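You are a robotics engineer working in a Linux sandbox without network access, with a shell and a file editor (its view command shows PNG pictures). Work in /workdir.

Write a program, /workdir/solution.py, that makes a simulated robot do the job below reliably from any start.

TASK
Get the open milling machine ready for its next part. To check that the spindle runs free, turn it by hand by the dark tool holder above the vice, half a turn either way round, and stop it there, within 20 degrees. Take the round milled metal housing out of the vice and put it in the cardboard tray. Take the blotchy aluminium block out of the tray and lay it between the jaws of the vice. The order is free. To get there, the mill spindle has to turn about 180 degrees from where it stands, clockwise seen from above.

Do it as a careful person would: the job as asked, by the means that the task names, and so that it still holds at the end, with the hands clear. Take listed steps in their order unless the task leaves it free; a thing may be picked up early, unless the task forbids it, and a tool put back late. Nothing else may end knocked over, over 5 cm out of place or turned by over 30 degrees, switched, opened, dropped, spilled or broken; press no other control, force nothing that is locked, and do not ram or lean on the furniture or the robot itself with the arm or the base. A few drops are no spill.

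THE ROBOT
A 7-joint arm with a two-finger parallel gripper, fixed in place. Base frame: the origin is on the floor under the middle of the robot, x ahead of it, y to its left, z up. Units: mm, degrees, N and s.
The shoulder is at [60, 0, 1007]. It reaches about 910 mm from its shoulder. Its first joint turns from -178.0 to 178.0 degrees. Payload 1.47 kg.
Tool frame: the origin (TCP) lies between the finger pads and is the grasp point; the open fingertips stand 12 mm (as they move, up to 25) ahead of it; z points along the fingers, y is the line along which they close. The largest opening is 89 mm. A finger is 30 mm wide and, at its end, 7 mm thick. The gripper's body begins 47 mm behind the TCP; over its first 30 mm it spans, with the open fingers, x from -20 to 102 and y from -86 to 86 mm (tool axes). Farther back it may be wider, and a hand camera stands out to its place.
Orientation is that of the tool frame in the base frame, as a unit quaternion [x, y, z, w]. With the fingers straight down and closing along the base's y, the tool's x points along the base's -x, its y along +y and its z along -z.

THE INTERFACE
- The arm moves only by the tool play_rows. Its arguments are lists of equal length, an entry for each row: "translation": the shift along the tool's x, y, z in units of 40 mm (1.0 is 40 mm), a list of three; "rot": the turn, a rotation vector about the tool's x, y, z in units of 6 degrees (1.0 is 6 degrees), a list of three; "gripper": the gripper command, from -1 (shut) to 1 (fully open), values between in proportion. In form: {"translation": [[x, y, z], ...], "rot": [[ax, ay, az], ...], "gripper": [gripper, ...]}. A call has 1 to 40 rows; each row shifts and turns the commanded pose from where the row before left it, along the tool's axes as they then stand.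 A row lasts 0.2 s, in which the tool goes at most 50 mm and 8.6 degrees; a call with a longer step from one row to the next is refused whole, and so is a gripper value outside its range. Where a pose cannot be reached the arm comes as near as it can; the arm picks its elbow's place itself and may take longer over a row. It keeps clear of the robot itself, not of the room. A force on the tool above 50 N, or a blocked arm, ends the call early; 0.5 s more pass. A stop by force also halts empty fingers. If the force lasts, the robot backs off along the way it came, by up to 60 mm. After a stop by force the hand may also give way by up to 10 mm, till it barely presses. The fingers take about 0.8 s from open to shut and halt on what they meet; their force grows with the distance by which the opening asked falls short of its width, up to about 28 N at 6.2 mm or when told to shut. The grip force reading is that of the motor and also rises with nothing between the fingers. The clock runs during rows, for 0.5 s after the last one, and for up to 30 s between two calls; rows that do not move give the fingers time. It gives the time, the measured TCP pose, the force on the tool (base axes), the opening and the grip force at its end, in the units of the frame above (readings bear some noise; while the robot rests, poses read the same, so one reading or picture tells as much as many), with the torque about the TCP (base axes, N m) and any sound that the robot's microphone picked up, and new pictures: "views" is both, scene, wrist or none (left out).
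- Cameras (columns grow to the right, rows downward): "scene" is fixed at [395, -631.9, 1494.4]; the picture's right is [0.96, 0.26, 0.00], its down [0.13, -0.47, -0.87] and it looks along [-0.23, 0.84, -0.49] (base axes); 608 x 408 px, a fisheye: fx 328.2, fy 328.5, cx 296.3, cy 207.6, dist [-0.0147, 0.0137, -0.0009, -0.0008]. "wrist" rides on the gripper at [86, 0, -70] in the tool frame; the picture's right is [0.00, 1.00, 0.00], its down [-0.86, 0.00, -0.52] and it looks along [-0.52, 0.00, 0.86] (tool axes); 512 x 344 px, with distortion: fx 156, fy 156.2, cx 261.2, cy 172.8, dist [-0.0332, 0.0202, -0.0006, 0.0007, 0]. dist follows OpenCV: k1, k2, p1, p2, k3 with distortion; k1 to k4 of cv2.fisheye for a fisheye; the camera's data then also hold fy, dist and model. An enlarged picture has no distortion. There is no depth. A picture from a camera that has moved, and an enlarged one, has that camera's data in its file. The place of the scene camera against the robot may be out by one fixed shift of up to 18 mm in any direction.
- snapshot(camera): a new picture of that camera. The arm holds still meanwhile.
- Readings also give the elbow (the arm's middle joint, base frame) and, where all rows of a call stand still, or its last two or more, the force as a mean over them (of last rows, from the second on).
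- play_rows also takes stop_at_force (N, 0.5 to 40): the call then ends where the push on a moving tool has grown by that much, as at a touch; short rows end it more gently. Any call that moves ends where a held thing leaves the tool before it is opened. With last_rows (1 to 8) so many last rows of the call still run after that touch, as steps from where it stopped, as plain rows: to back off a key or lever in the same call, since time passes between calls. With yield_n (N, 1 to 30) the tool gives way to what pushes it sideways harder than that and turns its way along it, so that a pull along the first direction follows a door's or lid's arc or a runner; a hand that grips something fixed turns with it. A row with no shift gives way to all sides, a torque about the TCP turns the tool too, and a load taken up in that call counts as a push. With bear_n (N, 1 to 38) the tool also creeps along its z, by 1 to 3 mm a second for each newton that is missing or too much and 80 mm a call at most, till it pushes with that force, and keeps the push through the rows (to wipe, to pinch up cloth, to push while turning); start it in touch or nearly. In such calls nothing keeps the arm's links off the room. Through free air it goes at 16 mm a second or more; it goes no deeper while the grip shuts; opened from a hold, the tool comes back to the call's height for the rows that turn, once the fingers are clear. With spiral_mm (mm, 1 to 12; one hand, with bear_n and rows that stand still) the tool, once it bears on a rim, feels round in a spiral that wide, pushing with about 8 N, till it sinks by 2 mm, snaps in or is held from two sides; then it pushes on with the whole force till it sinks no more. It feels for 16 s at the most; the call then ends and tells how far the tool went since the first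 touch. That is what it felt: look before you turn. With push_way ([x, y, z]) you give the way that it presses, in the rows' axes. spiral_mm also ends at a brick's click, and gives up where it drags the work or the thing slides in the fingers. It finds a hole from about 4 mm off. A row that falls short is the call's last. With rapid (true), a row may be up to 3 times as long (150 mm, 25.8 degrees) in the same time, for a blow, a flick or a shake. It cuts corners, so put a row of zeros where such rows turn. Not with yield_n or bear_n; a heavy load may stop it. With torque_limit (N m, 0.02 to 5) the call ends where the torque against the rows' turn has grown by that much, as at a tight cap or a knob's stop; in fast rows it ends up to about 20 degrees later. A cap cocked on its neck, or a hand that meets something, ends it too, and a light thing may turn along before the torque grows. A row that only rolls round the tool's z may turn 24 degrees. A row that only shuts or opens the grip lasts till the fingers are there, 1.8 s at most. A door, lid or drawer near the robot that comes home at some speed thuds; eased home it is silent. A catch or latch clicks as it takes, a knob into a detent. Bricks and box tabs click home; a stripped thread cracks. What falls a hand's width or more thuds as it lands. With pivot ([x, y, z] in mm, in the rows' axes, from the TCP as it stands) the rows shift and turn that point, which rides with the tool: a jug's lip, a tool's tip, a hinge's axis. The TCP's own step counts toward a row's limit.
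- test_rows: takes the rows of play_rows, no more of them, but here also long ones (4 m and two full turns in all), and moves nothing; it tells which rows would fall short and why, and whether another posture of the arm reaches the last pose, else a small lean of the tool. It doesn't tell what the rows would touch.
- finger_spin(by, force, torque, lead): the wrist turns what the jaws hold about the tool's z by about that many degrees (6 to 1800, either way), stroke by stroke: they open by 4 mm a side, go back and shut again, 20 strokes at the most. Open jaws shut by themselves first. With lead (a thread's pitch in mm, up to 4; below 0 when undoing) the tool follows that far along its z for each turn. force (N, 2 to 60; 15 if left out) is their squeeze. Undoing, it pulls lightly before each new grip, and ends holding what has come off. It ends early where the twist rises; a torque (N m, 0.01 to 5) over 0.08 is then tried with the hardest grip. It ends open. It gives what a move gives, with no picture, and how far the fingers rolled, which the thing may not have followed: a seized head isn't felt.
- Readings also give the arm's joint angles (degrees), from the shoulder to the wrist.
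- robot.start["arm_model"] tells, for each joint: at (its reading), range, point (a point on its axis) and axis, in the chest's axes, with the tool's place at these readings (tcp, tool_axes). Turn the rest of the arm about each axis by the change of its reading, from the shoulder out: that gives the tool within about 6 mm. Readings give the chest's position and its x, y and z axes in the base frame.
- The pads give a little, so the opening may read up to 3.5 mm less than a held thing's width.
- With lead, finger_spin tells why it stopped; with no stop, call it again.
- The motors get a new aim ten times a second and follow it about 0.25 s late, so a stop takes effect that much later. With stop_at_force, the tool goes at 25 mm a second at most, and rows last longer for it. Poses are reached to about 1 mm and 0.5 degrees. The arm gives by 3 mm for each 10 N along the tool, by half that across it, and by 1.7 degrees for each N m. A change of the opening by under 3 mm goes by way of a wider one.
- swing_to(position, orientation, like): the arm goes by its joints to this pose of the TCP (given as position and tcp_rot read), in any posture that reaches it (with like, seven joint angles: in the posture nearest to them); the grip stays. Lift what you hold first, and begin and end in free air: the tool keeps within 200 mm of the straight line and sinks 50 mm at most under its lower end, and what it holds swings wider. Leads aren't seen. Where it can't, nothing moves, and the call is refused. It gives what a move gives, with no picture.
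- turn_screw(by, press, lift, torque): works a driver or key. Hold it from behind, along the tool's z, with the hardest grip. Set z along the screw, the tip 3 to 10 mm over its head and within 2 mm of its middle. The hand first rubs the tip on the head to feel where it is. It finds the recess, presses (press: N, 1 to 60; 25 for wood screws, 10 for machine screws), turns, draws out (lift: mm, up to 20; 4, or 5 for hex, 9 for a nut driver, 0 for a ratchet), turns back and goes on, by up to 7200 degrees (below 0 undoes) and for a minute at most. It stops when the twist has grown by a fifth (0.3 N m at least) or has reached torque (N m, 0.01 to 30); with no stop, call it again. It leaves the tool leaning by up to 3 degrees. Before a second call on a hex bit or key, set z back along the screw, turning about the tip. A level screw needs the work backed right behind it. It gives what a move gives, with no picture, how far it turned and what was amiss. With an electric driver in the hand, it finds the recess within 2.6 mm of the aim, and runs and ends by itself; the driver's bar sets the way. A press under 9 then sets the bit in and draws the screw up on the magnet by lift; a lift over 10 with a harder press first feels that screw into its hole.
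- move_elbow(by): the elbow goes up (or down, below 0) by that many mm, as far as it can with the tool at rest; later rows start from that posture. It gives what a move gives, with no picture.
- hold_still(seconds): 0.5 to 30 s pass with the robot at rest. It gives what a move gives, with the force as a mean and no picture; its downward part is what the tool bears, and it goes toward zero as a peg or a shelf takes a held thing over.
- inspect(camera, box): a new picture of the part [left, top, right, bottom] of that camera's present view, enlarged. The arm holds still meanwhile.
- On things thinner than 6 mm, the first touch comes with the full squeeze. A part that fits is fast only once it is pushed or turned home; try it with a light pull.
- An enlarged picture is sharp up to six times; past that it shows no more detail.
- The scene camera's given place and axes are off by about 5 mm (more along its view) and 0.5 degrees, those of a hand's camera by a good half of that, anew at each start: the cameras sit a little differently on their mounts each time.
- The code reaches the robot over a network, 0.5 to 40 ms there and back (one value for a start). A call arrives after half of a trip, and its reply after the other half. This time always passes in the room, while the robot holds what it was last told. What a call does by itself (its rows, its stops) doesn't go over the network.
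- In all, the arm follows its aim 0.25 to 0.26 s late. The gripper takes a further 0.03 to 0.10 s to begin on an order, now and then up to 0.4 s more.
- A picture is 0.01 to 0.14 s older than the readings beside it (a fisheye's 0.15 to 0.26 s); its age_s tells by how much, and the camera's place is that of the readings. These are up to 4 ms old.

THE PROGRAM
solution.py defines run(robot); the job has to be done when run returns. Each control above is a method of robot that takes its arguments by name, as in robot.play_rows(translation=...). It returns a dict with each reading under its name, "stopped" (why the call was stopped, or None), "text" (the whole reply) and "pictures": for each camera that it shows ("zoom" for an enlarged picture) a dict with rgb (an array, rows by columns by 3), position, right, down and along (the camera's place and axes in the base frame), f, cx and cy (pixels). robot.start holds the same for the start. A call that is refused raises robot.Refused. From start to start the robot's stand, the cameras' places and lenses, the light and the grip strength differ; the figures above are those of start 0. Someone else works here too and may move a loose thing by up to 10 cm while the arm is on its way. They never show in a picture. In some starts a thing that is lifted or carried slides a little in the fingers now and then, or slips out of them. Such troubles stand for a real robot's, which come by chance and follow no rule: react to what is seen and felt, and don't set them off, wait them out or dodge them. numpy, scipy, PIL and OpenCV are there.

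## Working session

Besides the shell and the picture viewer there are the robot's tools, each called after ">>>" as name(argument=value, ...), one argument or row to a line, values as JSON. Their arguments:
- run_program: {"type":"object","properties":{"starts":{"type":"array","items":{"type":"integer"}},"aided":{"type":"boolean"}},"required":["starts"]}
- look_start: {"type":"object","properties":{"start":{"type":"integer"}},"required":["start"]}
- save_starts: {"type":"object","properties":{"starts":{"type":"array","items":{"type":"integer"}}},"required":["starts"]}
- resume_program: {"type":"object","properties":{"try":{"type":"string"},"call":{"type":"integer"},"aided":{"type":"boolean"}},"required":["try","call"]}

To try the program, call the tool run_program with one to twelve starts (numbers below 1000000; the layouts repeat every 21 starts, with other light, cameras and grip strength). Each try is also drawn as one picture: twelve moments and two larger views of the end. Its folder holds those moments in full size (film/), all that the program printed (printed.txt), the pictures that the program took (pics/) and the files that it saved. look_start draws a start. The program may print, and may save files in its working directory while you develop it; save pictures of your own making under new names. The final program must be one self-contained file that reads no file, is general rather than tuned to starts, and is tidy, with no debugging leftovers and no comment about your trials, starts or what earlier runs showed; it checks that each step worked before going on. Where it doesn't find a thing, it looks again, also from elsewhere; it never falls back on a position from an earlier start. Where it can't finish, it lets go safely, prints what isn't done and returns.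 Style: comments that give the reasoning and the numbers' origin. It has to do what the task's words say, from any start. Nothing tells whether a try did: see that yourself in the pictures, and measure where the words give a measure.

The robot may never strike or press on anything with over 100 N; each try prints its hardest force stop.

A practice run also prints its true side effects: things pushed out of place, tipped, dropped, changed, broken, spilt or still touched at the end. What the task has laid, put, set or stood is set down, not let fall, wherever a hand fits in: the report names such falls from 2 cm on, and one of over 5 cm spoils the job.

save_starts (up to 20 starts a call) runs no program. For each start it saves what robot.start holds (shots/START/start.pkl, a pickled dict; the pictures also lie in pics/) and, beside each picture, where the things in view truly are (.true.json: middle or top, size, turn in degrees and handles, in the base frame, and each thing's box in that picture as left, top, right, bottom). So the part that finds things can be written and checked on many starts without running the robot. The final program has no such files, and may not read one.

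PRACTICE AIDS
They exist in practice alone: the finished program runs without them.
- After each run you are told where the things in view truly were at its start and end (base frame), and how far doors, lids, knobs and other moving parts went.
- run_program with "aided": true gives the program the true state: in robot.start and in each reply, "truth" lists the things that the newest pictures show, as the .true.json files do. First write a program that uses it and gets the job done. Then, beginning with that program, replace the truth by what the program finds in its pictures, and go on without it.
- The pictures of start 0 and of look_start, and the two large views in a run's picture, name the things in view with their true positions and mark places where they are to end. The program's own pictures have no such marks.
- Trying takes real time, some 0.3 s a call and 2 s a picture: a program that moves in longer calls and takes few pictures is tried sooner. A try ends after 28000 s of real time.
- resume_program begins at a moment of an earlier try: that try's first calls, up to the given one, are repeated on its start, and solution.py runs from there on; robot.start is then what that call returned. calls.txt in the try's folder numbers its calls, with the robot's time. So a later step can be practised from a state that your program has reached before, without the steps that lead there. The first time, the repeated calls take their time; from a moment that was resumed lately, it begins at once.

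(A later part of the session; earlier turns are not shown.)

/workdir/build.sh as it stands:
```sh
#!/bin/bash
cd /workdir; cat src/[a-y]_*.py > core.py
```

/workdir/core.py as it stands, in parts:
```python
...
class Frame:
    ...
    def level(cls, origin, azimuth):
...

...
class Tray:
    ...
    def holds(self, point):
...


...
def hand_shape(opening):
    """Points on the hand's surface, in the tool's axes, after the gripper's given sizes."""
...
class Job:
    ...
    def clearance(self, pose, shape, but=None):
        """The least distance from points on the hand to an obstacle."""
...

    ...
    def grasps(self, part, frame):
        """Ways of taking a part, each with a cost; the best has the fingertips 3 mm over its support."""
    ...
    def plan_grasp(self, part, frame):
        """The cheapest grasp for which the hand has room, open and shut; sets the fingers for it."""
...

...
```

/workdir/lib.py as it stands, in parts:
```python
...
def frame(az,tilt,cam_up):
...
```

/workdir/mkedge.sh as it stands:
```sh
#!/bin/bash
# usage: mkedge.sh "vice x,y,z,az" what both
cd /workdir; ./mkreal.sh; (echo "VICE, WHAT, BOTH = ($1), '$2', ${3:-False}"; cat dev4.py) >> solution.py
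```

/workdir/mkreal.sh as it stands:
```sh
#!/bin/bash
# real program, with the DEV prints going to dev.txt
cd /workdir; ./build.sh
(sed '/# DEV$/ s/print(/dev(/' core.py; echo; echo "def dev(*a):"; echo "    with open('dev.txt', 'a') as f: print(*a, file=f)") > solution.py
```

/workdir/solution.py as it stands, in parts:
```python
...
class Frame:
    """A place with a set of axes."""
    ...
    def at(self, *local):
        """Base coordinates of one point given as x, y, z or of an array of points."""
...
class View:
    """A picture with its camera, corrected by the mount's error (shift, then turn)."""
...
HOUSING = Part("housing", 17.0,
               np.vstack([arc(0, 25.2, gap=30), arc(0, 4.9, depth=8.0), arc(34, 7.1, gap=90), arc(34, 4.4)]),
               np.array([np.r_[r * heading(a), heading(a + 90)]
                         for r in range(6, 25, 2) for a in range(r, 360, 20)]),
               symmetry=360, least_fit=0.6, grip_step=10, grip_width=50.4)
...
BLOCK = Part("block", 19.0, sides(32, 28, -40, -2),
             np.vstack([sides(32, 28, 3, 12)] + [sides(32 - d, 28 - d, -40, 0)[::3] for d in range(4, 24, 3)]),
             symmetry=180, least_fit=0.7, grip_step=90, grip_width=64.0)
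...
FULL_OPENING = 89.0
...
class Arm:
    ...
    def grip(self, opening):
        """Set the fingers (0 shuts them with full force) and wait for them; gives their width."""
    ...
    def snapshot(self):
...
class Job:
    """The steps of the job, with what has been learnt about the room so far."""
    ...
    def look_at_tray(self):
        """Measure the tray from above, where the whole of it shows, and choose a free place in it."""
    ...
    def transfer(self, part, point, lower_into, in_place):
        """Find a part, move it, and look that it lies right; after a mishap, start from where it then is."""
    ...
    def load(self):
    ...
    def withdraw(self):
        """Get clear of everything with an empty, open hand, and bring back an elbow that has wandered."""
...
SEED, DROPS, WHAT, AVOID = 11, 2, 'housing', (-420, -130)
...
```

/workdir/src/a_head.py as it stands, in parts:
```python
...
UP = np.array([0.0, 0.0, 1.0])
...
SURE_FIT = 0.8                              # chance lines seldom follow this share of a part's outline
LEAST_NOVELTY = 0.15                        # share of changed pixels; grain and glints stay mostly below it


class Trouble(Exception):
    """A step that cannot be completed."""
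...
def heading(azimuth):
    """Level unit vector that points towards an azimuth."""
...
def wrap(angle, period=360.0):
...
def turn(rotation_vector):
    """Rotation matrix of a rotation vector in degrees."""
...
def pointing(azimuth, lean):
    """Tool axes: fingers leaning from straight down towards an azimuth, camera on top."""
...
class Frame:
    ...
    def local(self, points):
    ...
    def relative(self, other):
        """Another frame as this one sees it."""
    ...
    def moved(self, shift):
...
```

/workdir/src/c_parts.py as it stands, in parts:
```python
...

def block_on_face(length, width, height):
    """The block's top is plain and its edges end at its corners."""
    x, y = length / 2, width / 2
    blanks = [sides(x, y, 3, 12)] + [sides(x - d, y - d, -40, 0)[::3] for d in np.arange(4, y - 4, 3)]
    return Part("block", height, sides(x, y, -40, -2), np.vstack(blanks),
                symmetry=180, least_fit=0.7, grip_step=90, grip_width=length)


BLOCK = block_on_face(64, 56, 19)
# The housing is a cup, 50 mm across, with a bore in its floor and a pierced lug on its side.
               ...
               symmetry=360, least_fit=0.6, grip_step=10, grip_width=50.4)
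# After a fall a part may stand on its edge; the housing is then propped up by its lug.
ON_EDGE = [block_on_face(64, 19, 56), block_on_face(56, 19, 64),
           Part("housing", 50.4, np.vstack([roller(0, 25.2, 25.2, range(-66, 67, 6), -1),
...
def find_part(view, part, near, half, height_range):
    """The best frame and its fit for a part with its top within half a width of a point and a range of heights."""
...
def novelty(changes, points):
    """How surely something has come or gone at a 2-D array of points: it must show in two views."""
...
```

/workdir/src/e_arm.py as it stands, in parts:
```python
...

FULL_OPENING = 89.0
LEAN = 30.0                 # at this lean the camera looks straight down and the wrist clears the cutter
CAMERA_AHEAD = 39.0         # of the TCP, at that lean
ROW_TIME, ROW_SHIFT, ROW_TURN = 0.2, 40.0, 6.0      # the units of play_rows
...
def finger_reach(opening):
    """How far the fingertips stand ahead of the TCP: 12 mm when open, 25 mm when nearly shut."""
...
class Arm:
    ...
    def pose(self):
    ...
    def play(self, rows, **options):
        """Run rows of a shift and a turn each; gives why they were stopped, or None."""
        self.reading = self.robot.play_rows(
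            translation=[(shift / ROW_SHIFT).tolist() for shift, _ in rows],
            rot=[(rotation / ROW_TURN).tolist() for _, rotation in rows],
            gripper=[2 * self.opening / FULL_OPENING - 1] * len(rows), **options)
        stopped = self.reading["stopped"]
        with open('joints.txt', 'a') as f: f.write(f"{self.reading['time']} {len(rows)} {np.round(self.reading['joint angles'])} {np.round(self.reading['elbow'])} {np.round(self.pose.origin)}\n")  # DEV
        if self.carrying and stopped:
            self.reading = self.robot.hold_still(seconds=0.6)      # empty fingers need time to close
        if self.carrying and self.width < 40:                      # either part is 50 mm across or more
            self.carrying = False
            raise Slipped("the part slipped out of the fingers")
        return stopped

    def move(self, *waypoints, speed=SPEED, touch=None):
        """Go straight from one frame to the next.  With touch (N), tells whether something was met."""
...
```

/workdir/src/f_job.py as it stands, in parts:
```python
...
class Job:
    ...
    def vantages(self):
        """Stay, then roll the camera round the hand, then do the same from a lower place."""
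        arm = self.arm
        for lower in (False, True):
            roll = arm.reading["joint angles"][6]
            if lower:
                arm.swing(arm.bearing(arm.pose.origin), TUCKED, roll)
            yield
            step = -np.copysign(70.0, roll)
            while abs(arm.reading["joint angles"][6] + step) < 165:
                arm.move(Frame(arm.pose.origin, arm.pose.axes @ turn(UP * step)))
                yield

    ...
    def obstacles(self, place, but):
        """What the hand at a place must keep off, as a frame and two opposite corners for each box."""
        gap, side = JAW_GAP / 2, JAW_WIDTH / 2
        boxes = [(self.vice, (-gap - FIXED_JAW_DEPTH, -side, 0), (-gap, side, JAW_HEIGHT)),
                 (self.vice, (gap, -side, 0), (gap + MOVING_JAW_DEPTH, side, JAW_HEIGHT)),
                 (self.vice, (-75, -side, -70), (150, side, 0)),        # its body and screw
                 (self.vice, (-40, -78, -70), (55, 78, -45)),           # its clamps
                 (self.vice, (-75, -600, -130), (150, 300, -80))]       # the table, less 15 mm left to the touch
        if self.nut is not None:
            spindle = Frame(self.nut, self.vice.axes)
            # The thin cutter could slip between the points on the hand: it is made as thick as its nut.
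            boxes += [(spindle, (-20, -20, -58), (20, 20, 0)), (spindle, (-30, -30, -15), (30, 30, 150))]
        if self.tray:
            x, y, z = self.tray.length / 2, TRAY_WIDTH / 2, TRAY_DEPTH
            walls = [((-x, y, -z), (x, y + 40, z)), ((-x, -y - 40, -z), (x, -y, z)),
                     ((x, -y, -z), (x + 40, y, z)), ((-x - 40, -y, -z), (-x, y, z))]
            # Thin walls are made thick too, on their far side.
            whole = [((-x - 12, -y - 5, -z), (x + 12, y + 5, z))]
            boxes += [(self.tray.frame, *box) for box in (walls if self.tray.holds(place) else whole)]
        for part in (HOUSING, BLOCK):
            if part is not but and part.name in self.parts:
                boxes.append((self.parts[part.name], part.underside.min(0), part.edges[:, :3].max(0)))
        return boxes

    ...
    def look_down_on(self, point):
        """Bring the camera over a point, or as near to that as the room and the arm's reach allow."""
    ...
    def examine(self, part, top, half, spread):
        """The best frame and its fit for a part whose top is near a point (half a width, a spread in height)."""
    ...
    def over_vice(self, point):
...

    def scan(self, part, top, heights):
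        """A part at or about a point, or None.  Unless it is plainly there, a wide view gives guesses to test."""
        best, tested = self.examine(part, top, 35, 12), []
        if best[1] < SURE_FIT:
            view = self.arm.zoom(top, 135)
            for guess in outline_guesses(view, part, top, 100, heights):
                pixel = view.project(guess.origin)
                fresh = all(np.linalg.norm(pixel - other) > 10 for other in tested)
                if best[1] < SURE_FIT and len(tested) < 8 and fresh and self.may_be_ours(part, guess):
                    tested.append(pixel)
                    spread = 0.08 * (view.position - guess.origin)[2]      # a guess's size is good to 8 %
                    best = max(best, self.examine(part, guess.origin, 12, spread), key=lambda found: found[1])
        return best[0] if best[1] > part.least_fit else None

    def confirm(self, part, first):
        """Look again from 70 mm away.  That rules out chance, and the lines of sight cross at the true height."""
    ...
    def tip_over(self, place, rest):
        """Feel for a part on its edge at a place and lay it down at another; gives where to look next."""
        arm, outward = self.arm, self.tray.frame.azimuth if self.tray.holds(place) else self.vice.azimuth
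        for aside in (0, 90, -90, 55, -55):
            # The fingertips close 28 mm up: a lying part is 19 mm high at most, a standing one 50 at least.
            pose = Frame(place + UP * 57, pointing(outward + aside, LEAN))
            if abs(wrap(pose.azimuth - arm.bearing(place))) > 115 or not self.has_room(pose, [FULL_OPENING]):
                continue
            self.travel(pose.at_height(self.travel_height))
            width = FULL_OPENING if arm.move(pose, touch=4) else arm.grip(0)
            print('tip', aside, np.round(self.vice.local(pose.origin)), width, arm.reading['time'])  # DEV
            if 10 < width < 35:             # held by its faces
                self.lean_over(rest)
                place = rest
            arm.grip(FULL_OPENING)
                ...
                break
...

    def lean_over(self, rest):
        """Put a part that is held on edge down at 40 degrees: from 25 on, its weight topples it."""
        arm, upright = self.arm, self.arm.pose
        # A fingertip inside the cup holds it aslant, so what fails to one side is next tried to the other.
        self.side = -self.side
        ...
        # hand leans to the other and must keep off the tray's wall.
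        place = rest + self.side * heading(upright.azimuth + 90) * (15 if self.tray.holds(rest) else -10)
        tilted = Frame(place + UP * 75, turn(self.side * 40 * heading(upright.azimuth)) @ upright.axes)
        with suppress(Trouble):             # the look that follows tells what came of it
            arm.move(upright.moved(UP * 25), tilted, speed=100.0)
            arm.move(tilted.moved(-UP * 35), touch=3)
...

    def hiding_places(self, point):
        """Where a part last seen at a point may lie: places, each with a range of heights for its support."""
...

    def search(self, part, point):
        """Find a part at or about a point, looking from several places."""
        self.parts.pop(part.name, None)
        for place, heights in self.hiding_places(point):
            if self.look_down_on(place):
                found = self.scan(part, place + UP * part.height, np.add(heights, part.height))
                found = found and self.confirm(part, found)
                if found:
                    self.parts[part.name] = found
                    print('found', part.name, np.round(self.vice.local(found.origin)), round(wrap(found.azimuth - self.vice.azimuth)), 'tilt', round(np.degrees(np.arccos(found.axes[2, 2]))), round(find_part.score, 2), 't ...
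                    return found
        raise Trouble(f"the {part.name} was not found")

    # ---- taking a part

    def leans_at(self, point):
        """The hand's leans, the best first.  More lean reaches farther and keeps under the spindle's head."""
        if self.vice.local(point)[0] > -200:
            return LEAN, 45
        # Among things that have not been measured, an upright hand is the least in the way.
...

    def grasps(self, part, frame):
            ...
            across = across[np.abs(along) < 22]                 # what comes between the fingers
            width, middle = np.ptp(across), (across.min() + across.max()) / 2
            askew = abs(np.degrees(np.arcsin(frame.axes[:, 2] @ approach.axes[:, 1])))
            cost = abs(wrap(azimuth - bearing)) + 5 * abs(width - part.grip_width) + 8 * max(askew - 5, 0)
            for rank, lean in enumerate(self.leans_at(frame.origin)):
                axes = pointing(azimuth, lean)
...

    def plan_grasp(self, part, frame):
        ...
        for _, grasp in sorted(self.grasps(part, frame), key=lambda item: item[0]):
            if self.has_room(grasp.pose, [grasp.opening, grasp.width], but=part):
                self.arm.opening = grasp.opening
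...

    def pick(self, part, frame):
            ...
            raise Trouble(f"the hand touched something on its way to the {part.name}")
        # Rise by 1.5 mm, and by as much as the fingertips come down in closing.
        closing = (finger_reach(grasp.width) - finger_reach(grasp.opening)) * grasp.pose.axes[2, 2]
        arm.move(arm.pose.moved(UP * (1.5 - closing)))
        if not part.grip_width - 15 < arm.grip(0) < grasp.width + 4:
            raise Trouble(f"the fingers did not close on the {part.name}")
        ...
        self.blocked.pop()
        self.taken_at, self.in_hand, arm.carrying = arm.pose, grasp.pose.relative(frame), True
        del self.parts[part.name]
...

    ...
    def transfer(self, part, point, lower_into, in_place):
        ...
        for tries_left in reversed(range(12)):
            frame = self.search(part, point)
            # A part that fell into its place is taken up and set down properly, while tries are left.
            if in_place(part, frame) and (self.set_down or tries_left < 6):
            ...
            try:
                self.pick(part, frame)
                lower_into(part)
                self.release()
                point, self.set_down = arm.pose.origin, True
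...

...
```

```bash
cd /workdir && python - <<'EOF'
def sub(p,*pairs):
    s=open(p).read()
    for a,b in pairs:
        assert s.count(a)==1,(p,a,s.count(a))
        s=s.replace(a,b)
    open(p,'w').write(s)
sub('src/a_head.py',
('''LEAST_NOVELTY = 0.15                        # share of changed pixels; grain and glints stay mostly below it
''','''LEAST_NOVELTY = 0.15                        # share of changed pixels; grain and glints stay mostly below it
SURE_NOVELTY = 0.7                          # and never cover as much as this
'''))
sub('src/c_parts.py',
('def block_on_face(length, width, height):','def block_on_face(length, width, height, least_fit):'),
('symmetry=180, least_fit=0.7, grip_step=90, grip_width=length)','symmetry=180, least_fit=least_fit, grip_step=90, grip_width=length)'),
('BLOCK = block_on_face(64, 56, 19)','BLOCK = block_on_face(64, 56, 19, least_fit=0.7)'),
('''# After a fall a part may stand on its edge; the housing is then propped up by its lug.
ON_EDGE = [block_on_face(64, 19, 56), block_on_face(56, 19, 64),''','''# After a fall a part may stand on its edge, the housing propped up by its lug.  From above it is
# then a mere bar, which chance lines follow more easily.
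ON_EDGE = [block_on_face(64, 19, 56, least_fit=0.8), block_on_face(56, 19, 64, least_fit=0.8),'''))
s=open('src/f_job.py').read()
a=s.index("    def search(self"); b=s.index("    # ---- taking a part")
s=s[:a]+'''    def search(self, part, point):
        """Find a part at or about a point, looking from several places; gives how it rests and its frame."""
        self.parts.pop(part.name, None)
        for place, heights in self.hiding_places(point):
            if not self.look_down_on(place):
                continue
            stances = [part]
            if self.surely_astray(place):
                stances += [stance for stance in ON_EDGE if stance.name == part.name]
            found, _, stance = max(((*self.scan(stance, place, heights), stance) for stance in stances),
                                   key=lambda result: result[1])
            found = found and self.confirm(stance, found)
            if found:
                self.parts[part.name] = found
                print('found', part.name, stance.height, np.round(self.vice.local(found.origin)), round(wrap(found.azimuth - self.vice.azimuth)), 'tilt', round(np.degrees(np.arccos(found.axes[2, 2]))), round(find_part.score, 2), 't', self.arm.reading['time'])  # DEV
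                return stance, found
        raise Trouble(f"the {part.name} was not found")

'''+s[b:]
open('src/f_job.py','w').write(s)
sub('src/f_job.py',
('''    def scan(self, part, top, heights):
        """A part at or about a point, or None.  Unless it is plainly there, a wide view gives guesses to test."""
        best, tested = self.examine(part, top, 35, 12), []
''','''    def surely_astray(self, place):
        """Whether something has beyond doubt come to rest at a place outside the vice and the tray."""
        return (bool(self.changes) and not self.tray.holds(place) and not self.over_vice(place + UP * 12)
                and novelty(self.changes, (place + UP * 12)[None, None]).max() > SURE_NOVELTY)

    def scan(self, part, place, heights):
        """The frame and fit of a part at or about a place.  Unless it is plainly there, a wide view gives guesses."""
        top, heights = place + UP * part.height, np.add(heights, part.height)
        best, tested = self.examine(part, top, 35, 12), []
'''),
("        return best[0] if best[1] > part.least_fit else None\n","        return best if best[1] > part.least_fit else (None, 0.0)\n"),
("            if part is not but and part.name in self.parts:","            if part.name != but and part.name in self.parts:"),
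("[grasp.opening, grasp.width], but=part)","[grasp.opening, grasp.width], but=part.name)"),
('''            width, middle = np.ptp(across), (across.min() + across.max()) / 2
''','''            width, middle = np.ptp(across), (across.min() + across.max()) / 2
            if width < NARROWEST_HOLD:
                continue
'''),
('''        # Rise by 1.5 mm, and by as much as the fingertips come down in closing.
        closing = (finger_reach(grasp.width) - finger_reach(grasp.opening)) * grasp.pose.axes[2, 2]
        arm.move(arm.pose.moved(UP * (1.5 - closing)))
''','''        # Rise by 1.5 mm and by as much as the fingertips come down in closing; a standing part is
        # held higher up, about its middle.
        closing = (finger_reach(grasp.width) - finger_reach(grasp.opening)) * grasp.pose.axes[2, 2]
        higher = UP * max(part.height / 2 - 11, 0)
        arm.move(arm.pose.moved(UP * (1.5 - closing) + higher))
'''),
("arm.pose, grasp.pose.relative(frame), True","arm.pose, grasp.pose.moved(higher).relative(frame), True"),
('''            frame = self.search(part, point)
''','''            stance, frame = self.search(part, point)
'''),
('''                self.pick(part, frame)
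                lower_into(part)
''','''                self.pick(stance, frame)
                # A part on its edge goes to the tray first, where there is room to tip it over.
                (lower_into if stance is part else self.lower_into_tray)(stance)
'''),
('''                self.lean_over(rest)
''','''                self.lean_over(rest, outward)
'''),
('''    def lean_over(self, rest):''','''    def lean_over(self, rest, outward):'''),
('''        arm, upright = self.arm, self.arm.pose
''','''        arm = self.arm
'''),
('''self.side * heading(upright.azimuth + 90) *''','''self.side * heading(outward + 90) *'''),
('''turn(self.side * 40 * heading(upright.azimuth)) @ upright.axes)''','''turn(self.side * 40 * heading(outward)) @ pointing(outward, LEAN))'''),
('''arm.move(upright.moved(UP * 25), tilted, speed=100.0)''','''arm.move(arm.pose.moved(UP * 25), tilted, speed=100.0)'''),
)
sub('src/e_arm.py',
('''        if self.carrying and self.width < 40:                      # either part is 50 mm across or more
''','''        if self.carrying and self.width < NARROWEST_HOLD:
'''),
('''FULL_OPENING = 89.0
''','''FULL_OPENING = 89.0
NARROWEST_HOLD = 40.0       # parts are carried by sides that lie 50 mm apart or more
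'''))
EOF
./mkedge.sh "250.3,610.1,929,90" housing False; awk '$2>126 && $2<142' runs/056_start40/calls.txt | cut -c1-60; grep -n "DROP\|^at" runs/056_start40/dev.txt; awk '$1>115 && $1<142' runs/056_start40/joints.txt | cut -c1-120
```

```text
95 127.6 s play_rows
96 128.5 s play_rows
97 130.2 s play_rows
98 131.8 s play_rows
99 132.9 s play_rows
100 134.0 s play_rows
101 137.5 s play_rows
102 138.6 s swing_to
103 139.5 s play_rows
104 140.2 s play_rows
105 140.2 s snapshot
11:at [ -74. -101.   86.]
37:at [-149. -224.   85.]
120.4 4 [ 42.  35.   1.  92.  37.  38. -76.] [ 217.  141. 1218.] [516. 506. 867.]
123.2 2 [ 42.  38.   3.  94.  39.  33. -78.] [ 225.  150. 1203.] [514. 508. 828.]
124.9 10 [ 42.  39.   3.  93.  39.  32. -78.] [ 228.  155. 1204.] [515. 507. 822.]
125.7 1 [ 42.  39.   3.  93.  38.  33. -77.] [ 224.  151. 1202.] [516. 506. 828.]
127.6 3 [ 42.  39.   3.  93.  38.  33. -77.] [ 224.  151. 1202.] [516. 507. 828.]
128.5 2 [ 42.  36.   2.  93.  37.  35. -75.] [ 219.  144. 1214.] [516. 506. 852.]
131.8 3 [ 45.  12.  -2. 104.  26.  43. -53.] [ 138.   80. 1279.] [ 475.  462. 1014.]
132.9 3 [ 45.  12.  -2. 104.  26.  43. -53.] [ 138.   80. 1279.] [ 475.  462. 1014.]
134.0 3 [ 45.  12.  -2. 104.  26.  43. -53.] [ 138.   80. 1279.] [ 475.  462. 1014.]
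137.5 15 [ 54. -47.  13. 140.  16.  57. -13.] [ -55. -138. 1246.] [ 168.  349. 1124.]
139.5 2 [ 71. -45.   1. 140.   1.  55.  -2.] [   6. -157. 1250.] [ 170.  351. 1123.]
140.2 1 [ 71. -45.   1. 140.   1.  55.  -1.] [   6. -157. 1250.] [ 169.  350. 1123.]
```

```bash
cd /workdir && cat > dev6.py <<'EOF'

# ---- dev harness: resumed after a drop, with the earlier try's pictures of the surroundings
def run(robot):
    import pickle, base64, zlib
    saved = pickle.loads(zlib.decompress(base64.b64decode(SAVED)))
    robot.start = dict(robot.start, pictures=robot.snapshot(camera="wrist")["pictures"])
    job = Job(robot); arm = job.arm
    job.vice = Frame(*saved["vice"]); arm.mount_error = saved["err"]; job.nut = job.vice.at(0, 0, 325)
    job.tray_glimpse = job.vice.at(-753, -452, 0)
    point = arm.pose.origin
    for d in saved["views"]:
        cam = View(d); axes = cam.axes @ arm.mount.axes.T
        job.lookouts.append((Frame(cam.position - axes @ arm.mount.origin, axes), View(d, arm.mount_error)))
    arm.grip(FULL_OPENING)
    job.withdraw()
    job.look_at_tray()
    try:
        if WHAT == "housing":
            job.transfer(HOUSING, point, job.lower_into_tray, job.lies_in_tray)
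        else:
            job.transfer(BLOCK, point, job.lower_into_vice, job.lies_in_vice)
        job.withdraw()
        print("DONE", arm.reading["time"])
    except Trouble as t:
        print("FAILED", t, arm.reading["time"])
EOF
cat > mklost.py <<'EOF'
# usage: mklost.py run what
import sys,glob,json,pickle,zlib,base64,subprocess,numpy as np
from PIL import Image
run,what=sys.argv[1:3]
st=pickle.load(open(f'runs/{run}/state.pkl','rb'))
fs=sorted(glob.glob(f'runs/{run}/pics/*_wrist.png'),key=lambda f:int(f.split('/')[-1].split('_')[0]))
first_zoom_after=[f for f in fs if int(f.split('/')[-1].split('_')[0])>15][:4]
views=[dict(json.load(open(f[:-4]+'.json')),rgb=np.array(Image.open(f).convert('RGB'))) for f in first_zoom_after]
print(first_zoom_after,[np.round(v['position']) for v in views])
subprocess.run('./mkreal.sh')
blob=base64.b64encode(zlib.compress(pickle.dumps(dict(st,views=views))))
open('solution.py','a').write(f"WHAT={what!r}\nSAVED={blob!r}\n"+open('dev6.py').read())
EOF
python mklost.py 056_start40 housing; ls -la solution.py
```

```text
['runs/056_start40/pics/021_wrist.png', 'runs/056_start40/pics/025_wrist.png', 'runs/056_start40/pics/028_wrist.png', 'runs/056_start40/pics/032_wrist.png'] [array([ 182.,  390., 1227.]), array([ 464.,  389., 1226.]), array([ 601.,  148., 1226.]), array([ 606., -130., 1226.])]
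-rw-r--r-- 1 agent agent 1794732 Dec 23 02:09 solution.py
```

>>> resume_program(
  try="056_start40",
  call=100,
)

```text
start 40: the program ran to its end; ended at 625 s after 403 calls; force stops 0; side effects: part was dropped, not set down; milled metal housing was let fall 17 cm into its place; picture: runs/057_start40/film.png
truly, at the start (base frame, mm): mill spindle middle [250.0, 610.0, 1273.0], turned to 0.0 degrees (shut 0.0, open 360.0); milled metal housing middle [250.0, 603.0, 944.0], turned -90.0 degrees; cardboard tray middle [701.0, -143.0, 886.0], turned -91.0 degrees; tarnished aluminium block middle [671.0, -143.0, 873.0], turned -90.0 degrees; machine vice top [250.0, 610.0, 930.0], turned -90.0 degrees
truly, at the end (base frame, mm): mill spindle middle [250.0, 610.0, 1273.0], turned to 0.0 degrees (shut 0.0, open 360.0); milled metal housing middle [556.0, 510.0, 811.0], turned 17.0 degrees; cardboard tray middle [701.0, -143.0, 886.0], turned -91.0 degrees; tarnished aluminium block middle [671.0, -143.0, 873.0], turned -90.0 degrees; machine vice top [250.0, 610.0, 930.0], turned -90.0 degrees; vice valve middle [-150.0, 320.0, 1070.0], turned to 0.0 degrees (shut 0.0, open 90.0); cycle start button middle [-150.0, 325.0, 1290.0], slid to -0.0 (shut 0.0, open 4.0); vice jaw middle [250.0, 665.0, 935.0], slid to 0.0 (shut 0.0, open 19.0); program dial middle [-260.0, 319.0, 1165.0], turned to 0.0 degrees (shut 0.0, open 90.0); work light switch middle [-260.0, 318.0, 1060.0], turned to 0.0 degrees (shut 0.0, open 90.0); coolant reservoir lid middle [-150.0, 287.0, 826.0], turned to -0.0 degrees (shut 0.0, open 92.0)
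truly, parts that move: mill spindle turns from 0 (shut) to 360 (open) degrees: 0 at the start, 0 to 0 on the way, 0 at the end; console run button slides from 0 (shut) to 2 (open) mm: -0 at the start, -0 to -0 on the way, -0 at the end; vice valve turns from 0 (shut) to 90 (open) degrees: 0 at the start, 0 to 0 on the way, 0 at the end; cycle start button slides from 0 (shut) to 4 (open) mm: -0 at the start, -0 to -0 on the way, -0 at the end; vice jaw slides from 0 (shut) to 19 (open) mm: 0 at the start, 0 to 0 on the way, 0 at the end; program dial turns from 0 (shut) to 90 (open) degrees: 0 at the start, 0 to 0 on the way, 0 at the end; work light switch turns from 0 (shut) to 90 (open) degrees: 0 at the start, 0 to 0 on the way, 0 at the end; coolant reservoir lid turns from 0 (shut) to 92 (open) degrees: -0 at the start, -0 to -0 on the way, -0 at the end
Trying again: the fingers have no room round the housing
Trying again: the fingers have no room round the housing
Trying again: the fingers have no room round the housing
Trying again: the fingers have no room round the housing
Trying again: the fingers have no room round the housing
Trying again: the fingers have no room round the housing
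Trying again: the fingers have no room round the housing
Trying again: the fingers have no room round the housing
Trying again: the fingers have no room round the housing
Trying again: the fingers have no room round the housing
Trying again: the fingers have no room round the housing
Trying again: the fingers have no room round the housing
FAILED the housing could not be moved 625.0
```

```bash
cd /workdir && grep -v "examine\|^tray" runs/057_start40/dev.txt | cut -c1-200
```

```text
things [[-784.0, -267.0, -65.0], [-753.0, -419.0, -65.0]]
changes [(-109, -299, -80, 0.91), (17, -5, 20, 0.39), (81, -45, -80, 0.24), (-144, -144, 40, 0.23), (-90, -415, 0, 0.22), (-60, -545, -80, 0.22), (-80, -480, -40, 0.17)]
  confirm 0.9 miss 0.6 dz 0.8
found housing 50.4 [-103. -299.  -89.] -72 tilt 0 0.9 t 185.2
changes [(-113, -304, -80, 0.9), (-208, -304, -20, 0.75), (18, -4, 20, 0.37), (82, -45, -80, 0.27), (-143, -144, 40, 0.21), (21, -514, -120, 0.18), (-44, -589, -120, 0.16)]
  confirm 0.89 miss 1.1 dz -3.0
found housing 50.4 [-103. -300.  -91.] -73 tilt 2 0.89 t 225.7
changes [(-113, -305, -80, 0.91), (18, -5, 20, 0.39), (-293, -334, 20, 0.31), (-84, -480, -40, 0.29), (-143, -145, 40, 0.23), (-34, -510, -80, 0.23), (82, -45, -80, 0.22)]
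  confirm 0.9 miss 0.7 dz -3.1
found housing 50.4 [-103. -299.  -92.] -72 tilt 2 0.9 t 266.0
changes [(-113, -304, -80, 0.9), (18, -5, 20, 0.38), (78, -45, -80, 0.18), (-24, -515, -100, 0.17)]
  confirm 0.86 miss 0.7 dz -4.3
found housing 50.4 [-103. -300.  -93.] -73 tilt 2 0.86 t 305.4
changes [(-108, -305, -80, 0.9), (18, -5, 20, 0.39), (-33, -390, -20, 0.34), (83, -45, -80, 0.34), (-147, -150, 40, 0.33), (27, -535, -120, 0.32), (-103, -415, 0, 0.27)]
  confirm 0.89 miss 0.2 dz 3.1
found housing 50.4 [-103. -300.  -86.] -72 tilt 2 0.89 t 345.4
changes [(-133, -310, -60, 0.93), (18, -5, 20, 0.38), (-313, -309, 40, 0.27), (-239, -449, -40, 0.26), (-249, -569, -120, 0.19), (-144, -450, -100, 0.16), (-473, -249, 40, 0.16)]
  confirm 0.8 miss 0.6 dz -2.3
found housing 50.4 [-103. -299.  -90.] -72 tilt 1 0.8 t 383.9
changes [(-113, -304, -80, 0.91), (18, -4, 20, 0.34), (77, -44, -80, 0.26), (-79, -419, 0, 0.17), (-188, -169, 20, 0.16), (-138, -179, 20, 0.16)]
  confirm 0.89 miss 0.7 dz -1.9
found housing 50.4 [-103. -299.  -90.] -72 tilt 2 0.89 t 423.3
changes [(-113, -304, -80, 0.92), (17, -5, 20, 0.4), (-19, -510, -100, 0.31), (82, -45, -80, 0.26), (-169, -474, -120, 0.16)]
  confirm 0.89 miss 0.6 dz -2.2
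found housing 50.4 [-103. -299.  -90.] -73 tilt 2 0.89 t 463.1
changes [(-113, -309, -80, 0.91), (18, -5, 20, 0.39), (83, -45, -80, 0.3), (-133, -159, 40, 0.22), (-293, -314, 20, 0.19), (1, -510, -100, 0.18), (78, 65, -100, 0.16)]
  confirm 0.9 miss 1.0 dz -4.4
found housing 50.4 [-103. -300.  -91.] -73 tilt 2 0.9 t 502.1
changes [(-138, -310, -60, 0.91), (-143, -150, 40, 0.42), (52, -65, -80, 0.42), (98, -45, -100, 0.41), (18, -5, 20, 0.38), (-293, -319, 20, 0.2), (93, 85, -120, 0.19)]
  confirm 0.81 miss 0.4 dz -3.6
found housing 50.4 [-103. -299.  -92.] -72 tilt 1 0.81 t 540.5
changes [(-113, -304, -80, 0.91), (18, -4, 20, 0.38), (-83, -484, -40, 0.26), (-58, -579, -100, 0.21), (-142, -144, 40, 0.19), (22, -549, -120, 0.18), (83, -49, -80, 0.18)]
  confirm 0.89 miss 0.7 dz -2.7
found housing 50.4 [-103. -300.  -91.] -73 tilt 2 0.89 t 579.5
changes [(-133, -310, -60, 0.92), (18, -5, 20, 0.37), (-143, -134, 40, 0.25), (-138, -174, 20, 0.23), (53, -60, -80, 0.21), (-148, -474, -100, 0.2), (-64, -515, -60, 0.18)]
  confirm 0.81 miss 0.3 dz -1.9
found housing 50.4 [-103. -299.  -91.] -72 tilt 1 0.81 t 618.2
```

```bash
cd /workdir && cat > t42.py <<'EOF'
from core import *
import pickle, time
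class R: pass
for vz in ((250,610,929.4,90),(431,361,929.4,45),(467,325,929.4,45),(502,290,929.4,45)):
    r=R(); r.start=pickle.load(open('shots/0/start.pkl','rb')); j=Job(r)
    j.vice=Frame.level(vz[:3],vz[3]); j.nut=j.vice.at(0,0,325); j.tray_glimpse=j.vice.at(-752,-452,-65)
    j.tray=Tray(Frame.level(j.tray_glimpse,vz[3]-90),436)
    P=ON_EDGE[2]
    for loc,az in (((-103,-300,-90),-72),((-97,-332,-86),91),((-97,-200,-88),90),((-100,-150,-88),110),((-105,-250,-88),-70)):
        f=Frame.level(j.vice.at(*loc),vz[3]+az); best={}
        for c,g in j.grasps(P,f):
            lean=round(np.degrees(np.arccos(-g.pose.axes[2,2]))); sh=np.vstack([hand_shape(g.opening),hand_shape(g.width)])
            v=(round(float(j.clearance(g.pose,sh)),1),round(np.linalg.norm(g.pose.at(0,0,-300)-j.arm.shoulder)))
            k=(round(wrap(g.pose.azimuth-vz[3])),lean); best[k]=max(best.get(k,v),v)
        try: g=j.plan_grasp(P,f); res='OK'
        except Trouble: res='no'
        print(vz[:2],loc,az,res,best)
EOF
python t42.py
```

```text
(250, 610) (-103, -300, -90) -72 no {(18, 30): (0.0, 662), (18, 45): (0.3, 638)}
(250, 610) (-97, -332, -86) 91 OK {(1, 30): (1.5, 637), (1, 45): (6.2, 597)}
(250, 610) (-97, -200, -88) 90 OK {(0, 30): (2.0, 533), (0, 45): (6.8, 483)}
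(250, 610) (-100, -150, -88) 110 no {(20, 30): (0.0, 545), (20, 45): (0.0, 515)}
(250, 610) (-105, -250, -88) -70 no {(20, 30): (0.0, 626), (20, 45): (1.0, 601)}
(431, 361) (-103, -300, -90) -72 no {(18, 30): (0.0, 462), (18, 45): (0.3, 433)}
(431, 361) (-97, -332, -86) 91 OK {(1, 30): (1.5, 437), (1, 45): (6.2, 393)}
(431, 361) (-97, -200, -88) 90 OK {(0, 30): (2.0, 344), (0, 45): (6.8, 285)}
(431, 361) (-100, -150, -88) 110 no {(20, 30): (0.0, 359), (20, 45): (0.0, 317)}
(431, 361) (-105, -250, -88) -70 no {(20, 30): (0.0, 429), (20, 45): (1.0, 397)}
(467, 325) (-103, -300, -90) -72 no {(18, 30): (0.0, 502), (18, 45): (0.3, 479)}
(467, 325) (-97, -332, -86) 91 OK {(1, 30): (1.5, 477), (1, 45): (6.2, 438)}
(467, 325) (-97, -200, -88) 90 OK {(0, 30): (2.0, 376), (0, 45): (6.8, 323)}
(467, 325) (-100, -150, -88) 110 no {(20, 30): (0.0, 389), (20, 45): (0.0, 354)}
(467, 325) (-105, -250, -88) -70 no {(20, 30): (0.0, 467), (20, 45): (1.0, 441)}
(502, 290) (-103, -300, -90) -72 no {(18, 30): (0.0, 543), (18, 45): (0.3, 524)}
(502, 290) (-97, -332, -86) 91 OK {(1, 30): (1.5, 518), (1, 45): (6.2, 482)}
(502, 290) (-97, -200, -88) 90 OK {(0, 30): (2.0, 411), (0, 45): (6.8, 363)}
(502, 290) (-100, -150, -88) 110 no {(20, 30): (0.0, 423), (20, 45): (0.0, 394)}
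(502, 290) (-105, -250, -88) -70 no {(20, 30): (0.0, 506), (20, 45): (1.0, 485)}
```

```bash
cd /workdir && ls && cat build.sh mkfinal.sh mkreal.sh && diff -r src src_bak4 | head -400
```

```text
R.pkl
build.sh
cases.pkl
cell.py
core.py
dev1.py
dev2.py
dev3.py
dev4.py
dev5.py
dev6.py
dv.py
e1.py
e2.py
e3.py
e4.py
e5.py
e6.py
exm.py
geo.py
kin.py
lib.py
m.png
m_scene0.png
m_scene1.png
m_wrist0.png
m_wrist1.png
mk.sh
mkdev.sh
mkedge.sh
mkfinal.sh
mkhint.sh
mklost.py
mkreal.sh
mont.py
off.py
pic.py
pics
runs
shots
solution.py
solution_047.py
src
src_bak1
src_bak2
src_bak3
src_bak4
start0
summ.py
summ2.py
t1.py
t10.py
t11.py
t12.py
t13.py
t14.py
t15.py
t16.py
t17.py
t18.py
t19.py
t2.py
t20.py
t21.py
t22.py
t23.py
t24.py
t25.py
t26.py
t27.py
t28.py
t29.py
t3.py
t30.py
t31.py
t32.py
t33.py
t34.py
t35.py
t36.py
t37.py
t38.py
t39.py
t4.py
t40.py
t41.py
t42.py
t5.py
t6.py
t7.py
t8.py
t9.py
v1.py
v2.py
v3.py
#!/bin/bash
cd /workdir; cat src/[a-y]_*.py > core.py
#!/bin/bash
cd /workdir; ./build.sh; grep -v '# DEV$' core.py > solution.py
#!/bin/bash
# real program, with the DEV prints going to dev.txt
cd /workdir; ./build.sh
(sed '/# DEV$/ s/print(/dev(/' core.py; echo; echo "def dev(*a):"; echo "    with open('dev.txt', 'a') as f: print(*a, file=f)") > solution.py
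diff -r src/a_head.py src_bak4/a_head.py
33d32
< SURE_NOVELTY = 0.7                          # and never cover as much as this
diff -r src/c_parts.py src_bak4/c_parts.py
24,30d23
< def roller(along, depth, radius, angles, end):
<     """Points and normals on a 17 mm wide cylinder on its side: on both faces, and across one end (1 or -1)."""
<     rims = [(along + radius * np.sin(a), 8.5 * side, radius * np.cos(a) - depth, 0, side, 0)
<             for a in np.radians(angles) for side in (1, -1)]
<     return np.array(rims + [(along + end * radius, y, -depth, end, 0, 0) for y in range(-7, 8, 2)])
< 
< 
33c26
<     """A part in one way of resting, in a frame whose origin is the middle of its top."""
---
>     """A flat part, in a frame whose origin is the middle of its top face."""
48,56d40
< def block_on_face(length, width, height, least_fit):
<     """The block's top is plain and its edges end at its corners."""
<     x, y = length / 2, width / 2
<     blanks = [sides(x, y, 3, 12)] + [sides(x - d, y - d, -40, 0)[::3] for d in np.arange(4, y - 4, 3)]
<     return Part("block", height, sides(x, y, -40, -2), np.vstack(blanks),
<                 symmetry=180, least_fit=least_fit, grip_step=90, grip_width=length)
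< 
< 
< BLOCK = block_on_face(64, 56, 19, least_fit=0.7)
64,70c48,51
< # After a fall a part may stand on its edge, the housing propped up by its lug.  From above it is
< # then a mere bar, which chance lines follow more easily.
< ON_EDGE = [block_on_face(64, 19, 56, least_fit=0.8), block_on_face(56, 19, 64, least_fit=0.8),
<            Part("housing", 50.4, np.vstack([roller(0, 25.2, 25.2, range(-66, 67, 6), -1),
<                                             roller(28.8, 43.3, 7.1, range(0, 61, 30), 1)]),
<                 np.vstack([sides(26, 8.5, 12, 24), sides(12, 2, -12, 0), sides(12, 4, -12, 0)]),
<                 symmetry=360, least_fit=0.7, grip_step=90, grip_width=61.0)]
---
> # The block is 64 by 56 mm; its top is plain and its edges end at its corners.
> BLOCK = Part("block", 19.0, sides(32, 28, -40, -2),
>              np.vstack([sides(32, 28, 3, 12)] + [sides(32 - d, 28 - d, -40, 0)[::3] for d in range(4, 24, 3)]),
>              symmetry=180, least_fit=0.7, grip_step=90, grip_width=64.0)
100,101d80
<     # What lies below the part's top is seen drawn towards the camera's foot, by this share of the way.
<     drawn, foot = marks[:, 2] / (marks[:, 2] - (view.position - near)[2]), complex(*(view.position - near)[:2])
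105c84
<             cells = np.round(((1 - drawn) * flat(marks) * spin * scale + drawn * foot) / plan.step)
---
>             cells = np.round(flat(marks) * spin * scale / plan.step)
diff -r src/e_arm.py src_bak4/e_arm.py
6d5
< NARROWEST_HOLD = 40.0       # parts are carried by sides that lie 50 mm apart or more
117c116
<         if self.carrying and self.width < NARROWEST_HOLD:
---
>         if self.carrying and self.width < 40:                      # either part is 50 mm across or more
diff -r src/f_job.py src_bak4/f_job.py
296c296
<             if part.name != but and part.name in self.parts:
---
>             if part is not but and part.name in self.parts:
355,362c355,356
<     def surely_astray(self, place):
<         """Whether something has beyond doubt come to rest at a place outside the vice and the tray."""
<         return (bool(self.changes) and not self.tray.holds(place) and not self.over_vice(place + UP * 12)
<                 and novelty(self.changes, (place + UP * 12)[None, None]).max() > SURE_NOVELTY)
< 
<     def scan(self, part, place, heights):
<         """The frame and fit of a part at or about a place.  Unless it is plainly there, a wide view gives guesses."""
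<         top, heights = place + UP * part.height, np.add(heights, part.height)
---
>     def scan(self, part, top, heights):
>         """A part at or about a point, or None.  Unless it is plainly there, a wide view gives guesses to test."""
373c367
<         return best if best[1] > part.least_fit else (None, 0.0)
---
>         return best[0] if best[1] > part.least_fit else None
434c428
<                 self.lean_over(rest, outward)
---
>                 self.lean_over(rest)
442c436
<     def lean_over(self, rest, outward):
---
>     def lean_over(self, rest):
444c438
<         arm = self.arm
---
>         arm, upright = self.arm, self.arm.pose
449,450c443,444
<         place = rest + self.side * heading(outward + 90) * (15 if self.tray.holds(rest) else -10)
<         tilted = Frame(place + UP * 75, turn(self.side * 40 * heading(outward)) @ pointing(outward, LEAN))
---
>         place = rest + self.side * heading(upright.azimuth + 90) * (15 if self.tray.holds(rest) else -10)
>         tilted = Frame(place + UP * 75, turn(self.side * 40 * heading(upright.azimuth)) @ upright.axes)
452c446
<             arm.move(arm.pose.moved(UP * 25), tilted, speed=100.0)
---
>             arm.move(upright.moved(UP * 25), tilted, speed=100.0)
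483c477
<         """Find a part at or about a point, looking from several places; gives how it rests and its frame."""
---
>         """Find a part at or about a point, looking from several places."""
486,497c480,486
<             if not self.look_down_on(place):
<                 continue
<             stances = [part]
<             if self.surely_astray(place):
<                 stances += [stance for stance in ON_EDGE if stance.name == part.name]
<             found, _, stance = max(((*self.scan(stance, place, heights), stance) for stance in stances),
<                                    key=lambda result: result[1])
<             found = found and self.confirm(stance, found)
<             if found:
<                 self.parts[part.name] = found
<                 print('found', part.name, stance.height, np.round(self.vice.local(found.origin)), round(wrap(found.azimuth - self.vice.azimuth)), 'tilt', round(np.degrees(np.arccos(found.axes[2, 2]))), round(find_part.score, 2), 't', self.arm.reading['time'])  # DEV
<                 return stance, found
---
>             if self.look_down_on(place):
>                 found = self.scan(part, place + UP * part.height, np.add(heights, part.height))
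>                 found = found and self.confirm(part, found)
>                 if found:
>                     self.parts[part.name] = found
>                     print('found', part.name, np.round(self.vice.local(found.origin)), round(wrap(found.azimuth - self.vice.azimuth)), 'tilt', round(np.degrees(np.arccos(found.axes[2, 2]))), round(find_part.score, 2), 't', self.arm.reading['time'])  # DEV
>                     return found
519,520d507
<             if width < NARROWEST_HOLD:
<                 continue
537c524
<             if self.has_room(grasp.pose, [grasp.opening, grasp.width], but=part.name):
---
>             if self.has_room(grasp.pose, [grasp.opening, grasp.width], but=part):
564,565c551
<         # Rise by 1.5 mm and by as much as the fingertips come down in closing; a standing part is
<         # held higher up, about its middle.
---
>         # Rise by 1.5 mm, and by as much as the fingertips come down in closing.
567,568c553
<         higher = UP * max(part.height / 2 - 11, 0)
<         arm.move(arm.pose.moved(UP * (1.5 - closing) + higher))
---
>         arm.move(arm.pose.moved(UP * (1.5 - closing)))
573c558
<         self.taken_at, self.in_hand, arm.carrying = arm.pose, grasp.pose.moved(higher).relative(frame), True
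---
>         self.taken_at, self.in_hand, arm.carrying = arm.pose, grasp.pose.relative(frame), True
642c627
<             stance, frame = self.search(part, point)
---
>             frame = self.search(part, point)
648,650c633,634
<                 self.pick(stance, frame)
<                 # A part on its edge goes to the tray first, where there is room to tip it over.
<                 (lower_into if stance is part else self.lower_into_tray)(stance)
---
>                 self.pick(part, frame)
>                 lower_into(part)
```

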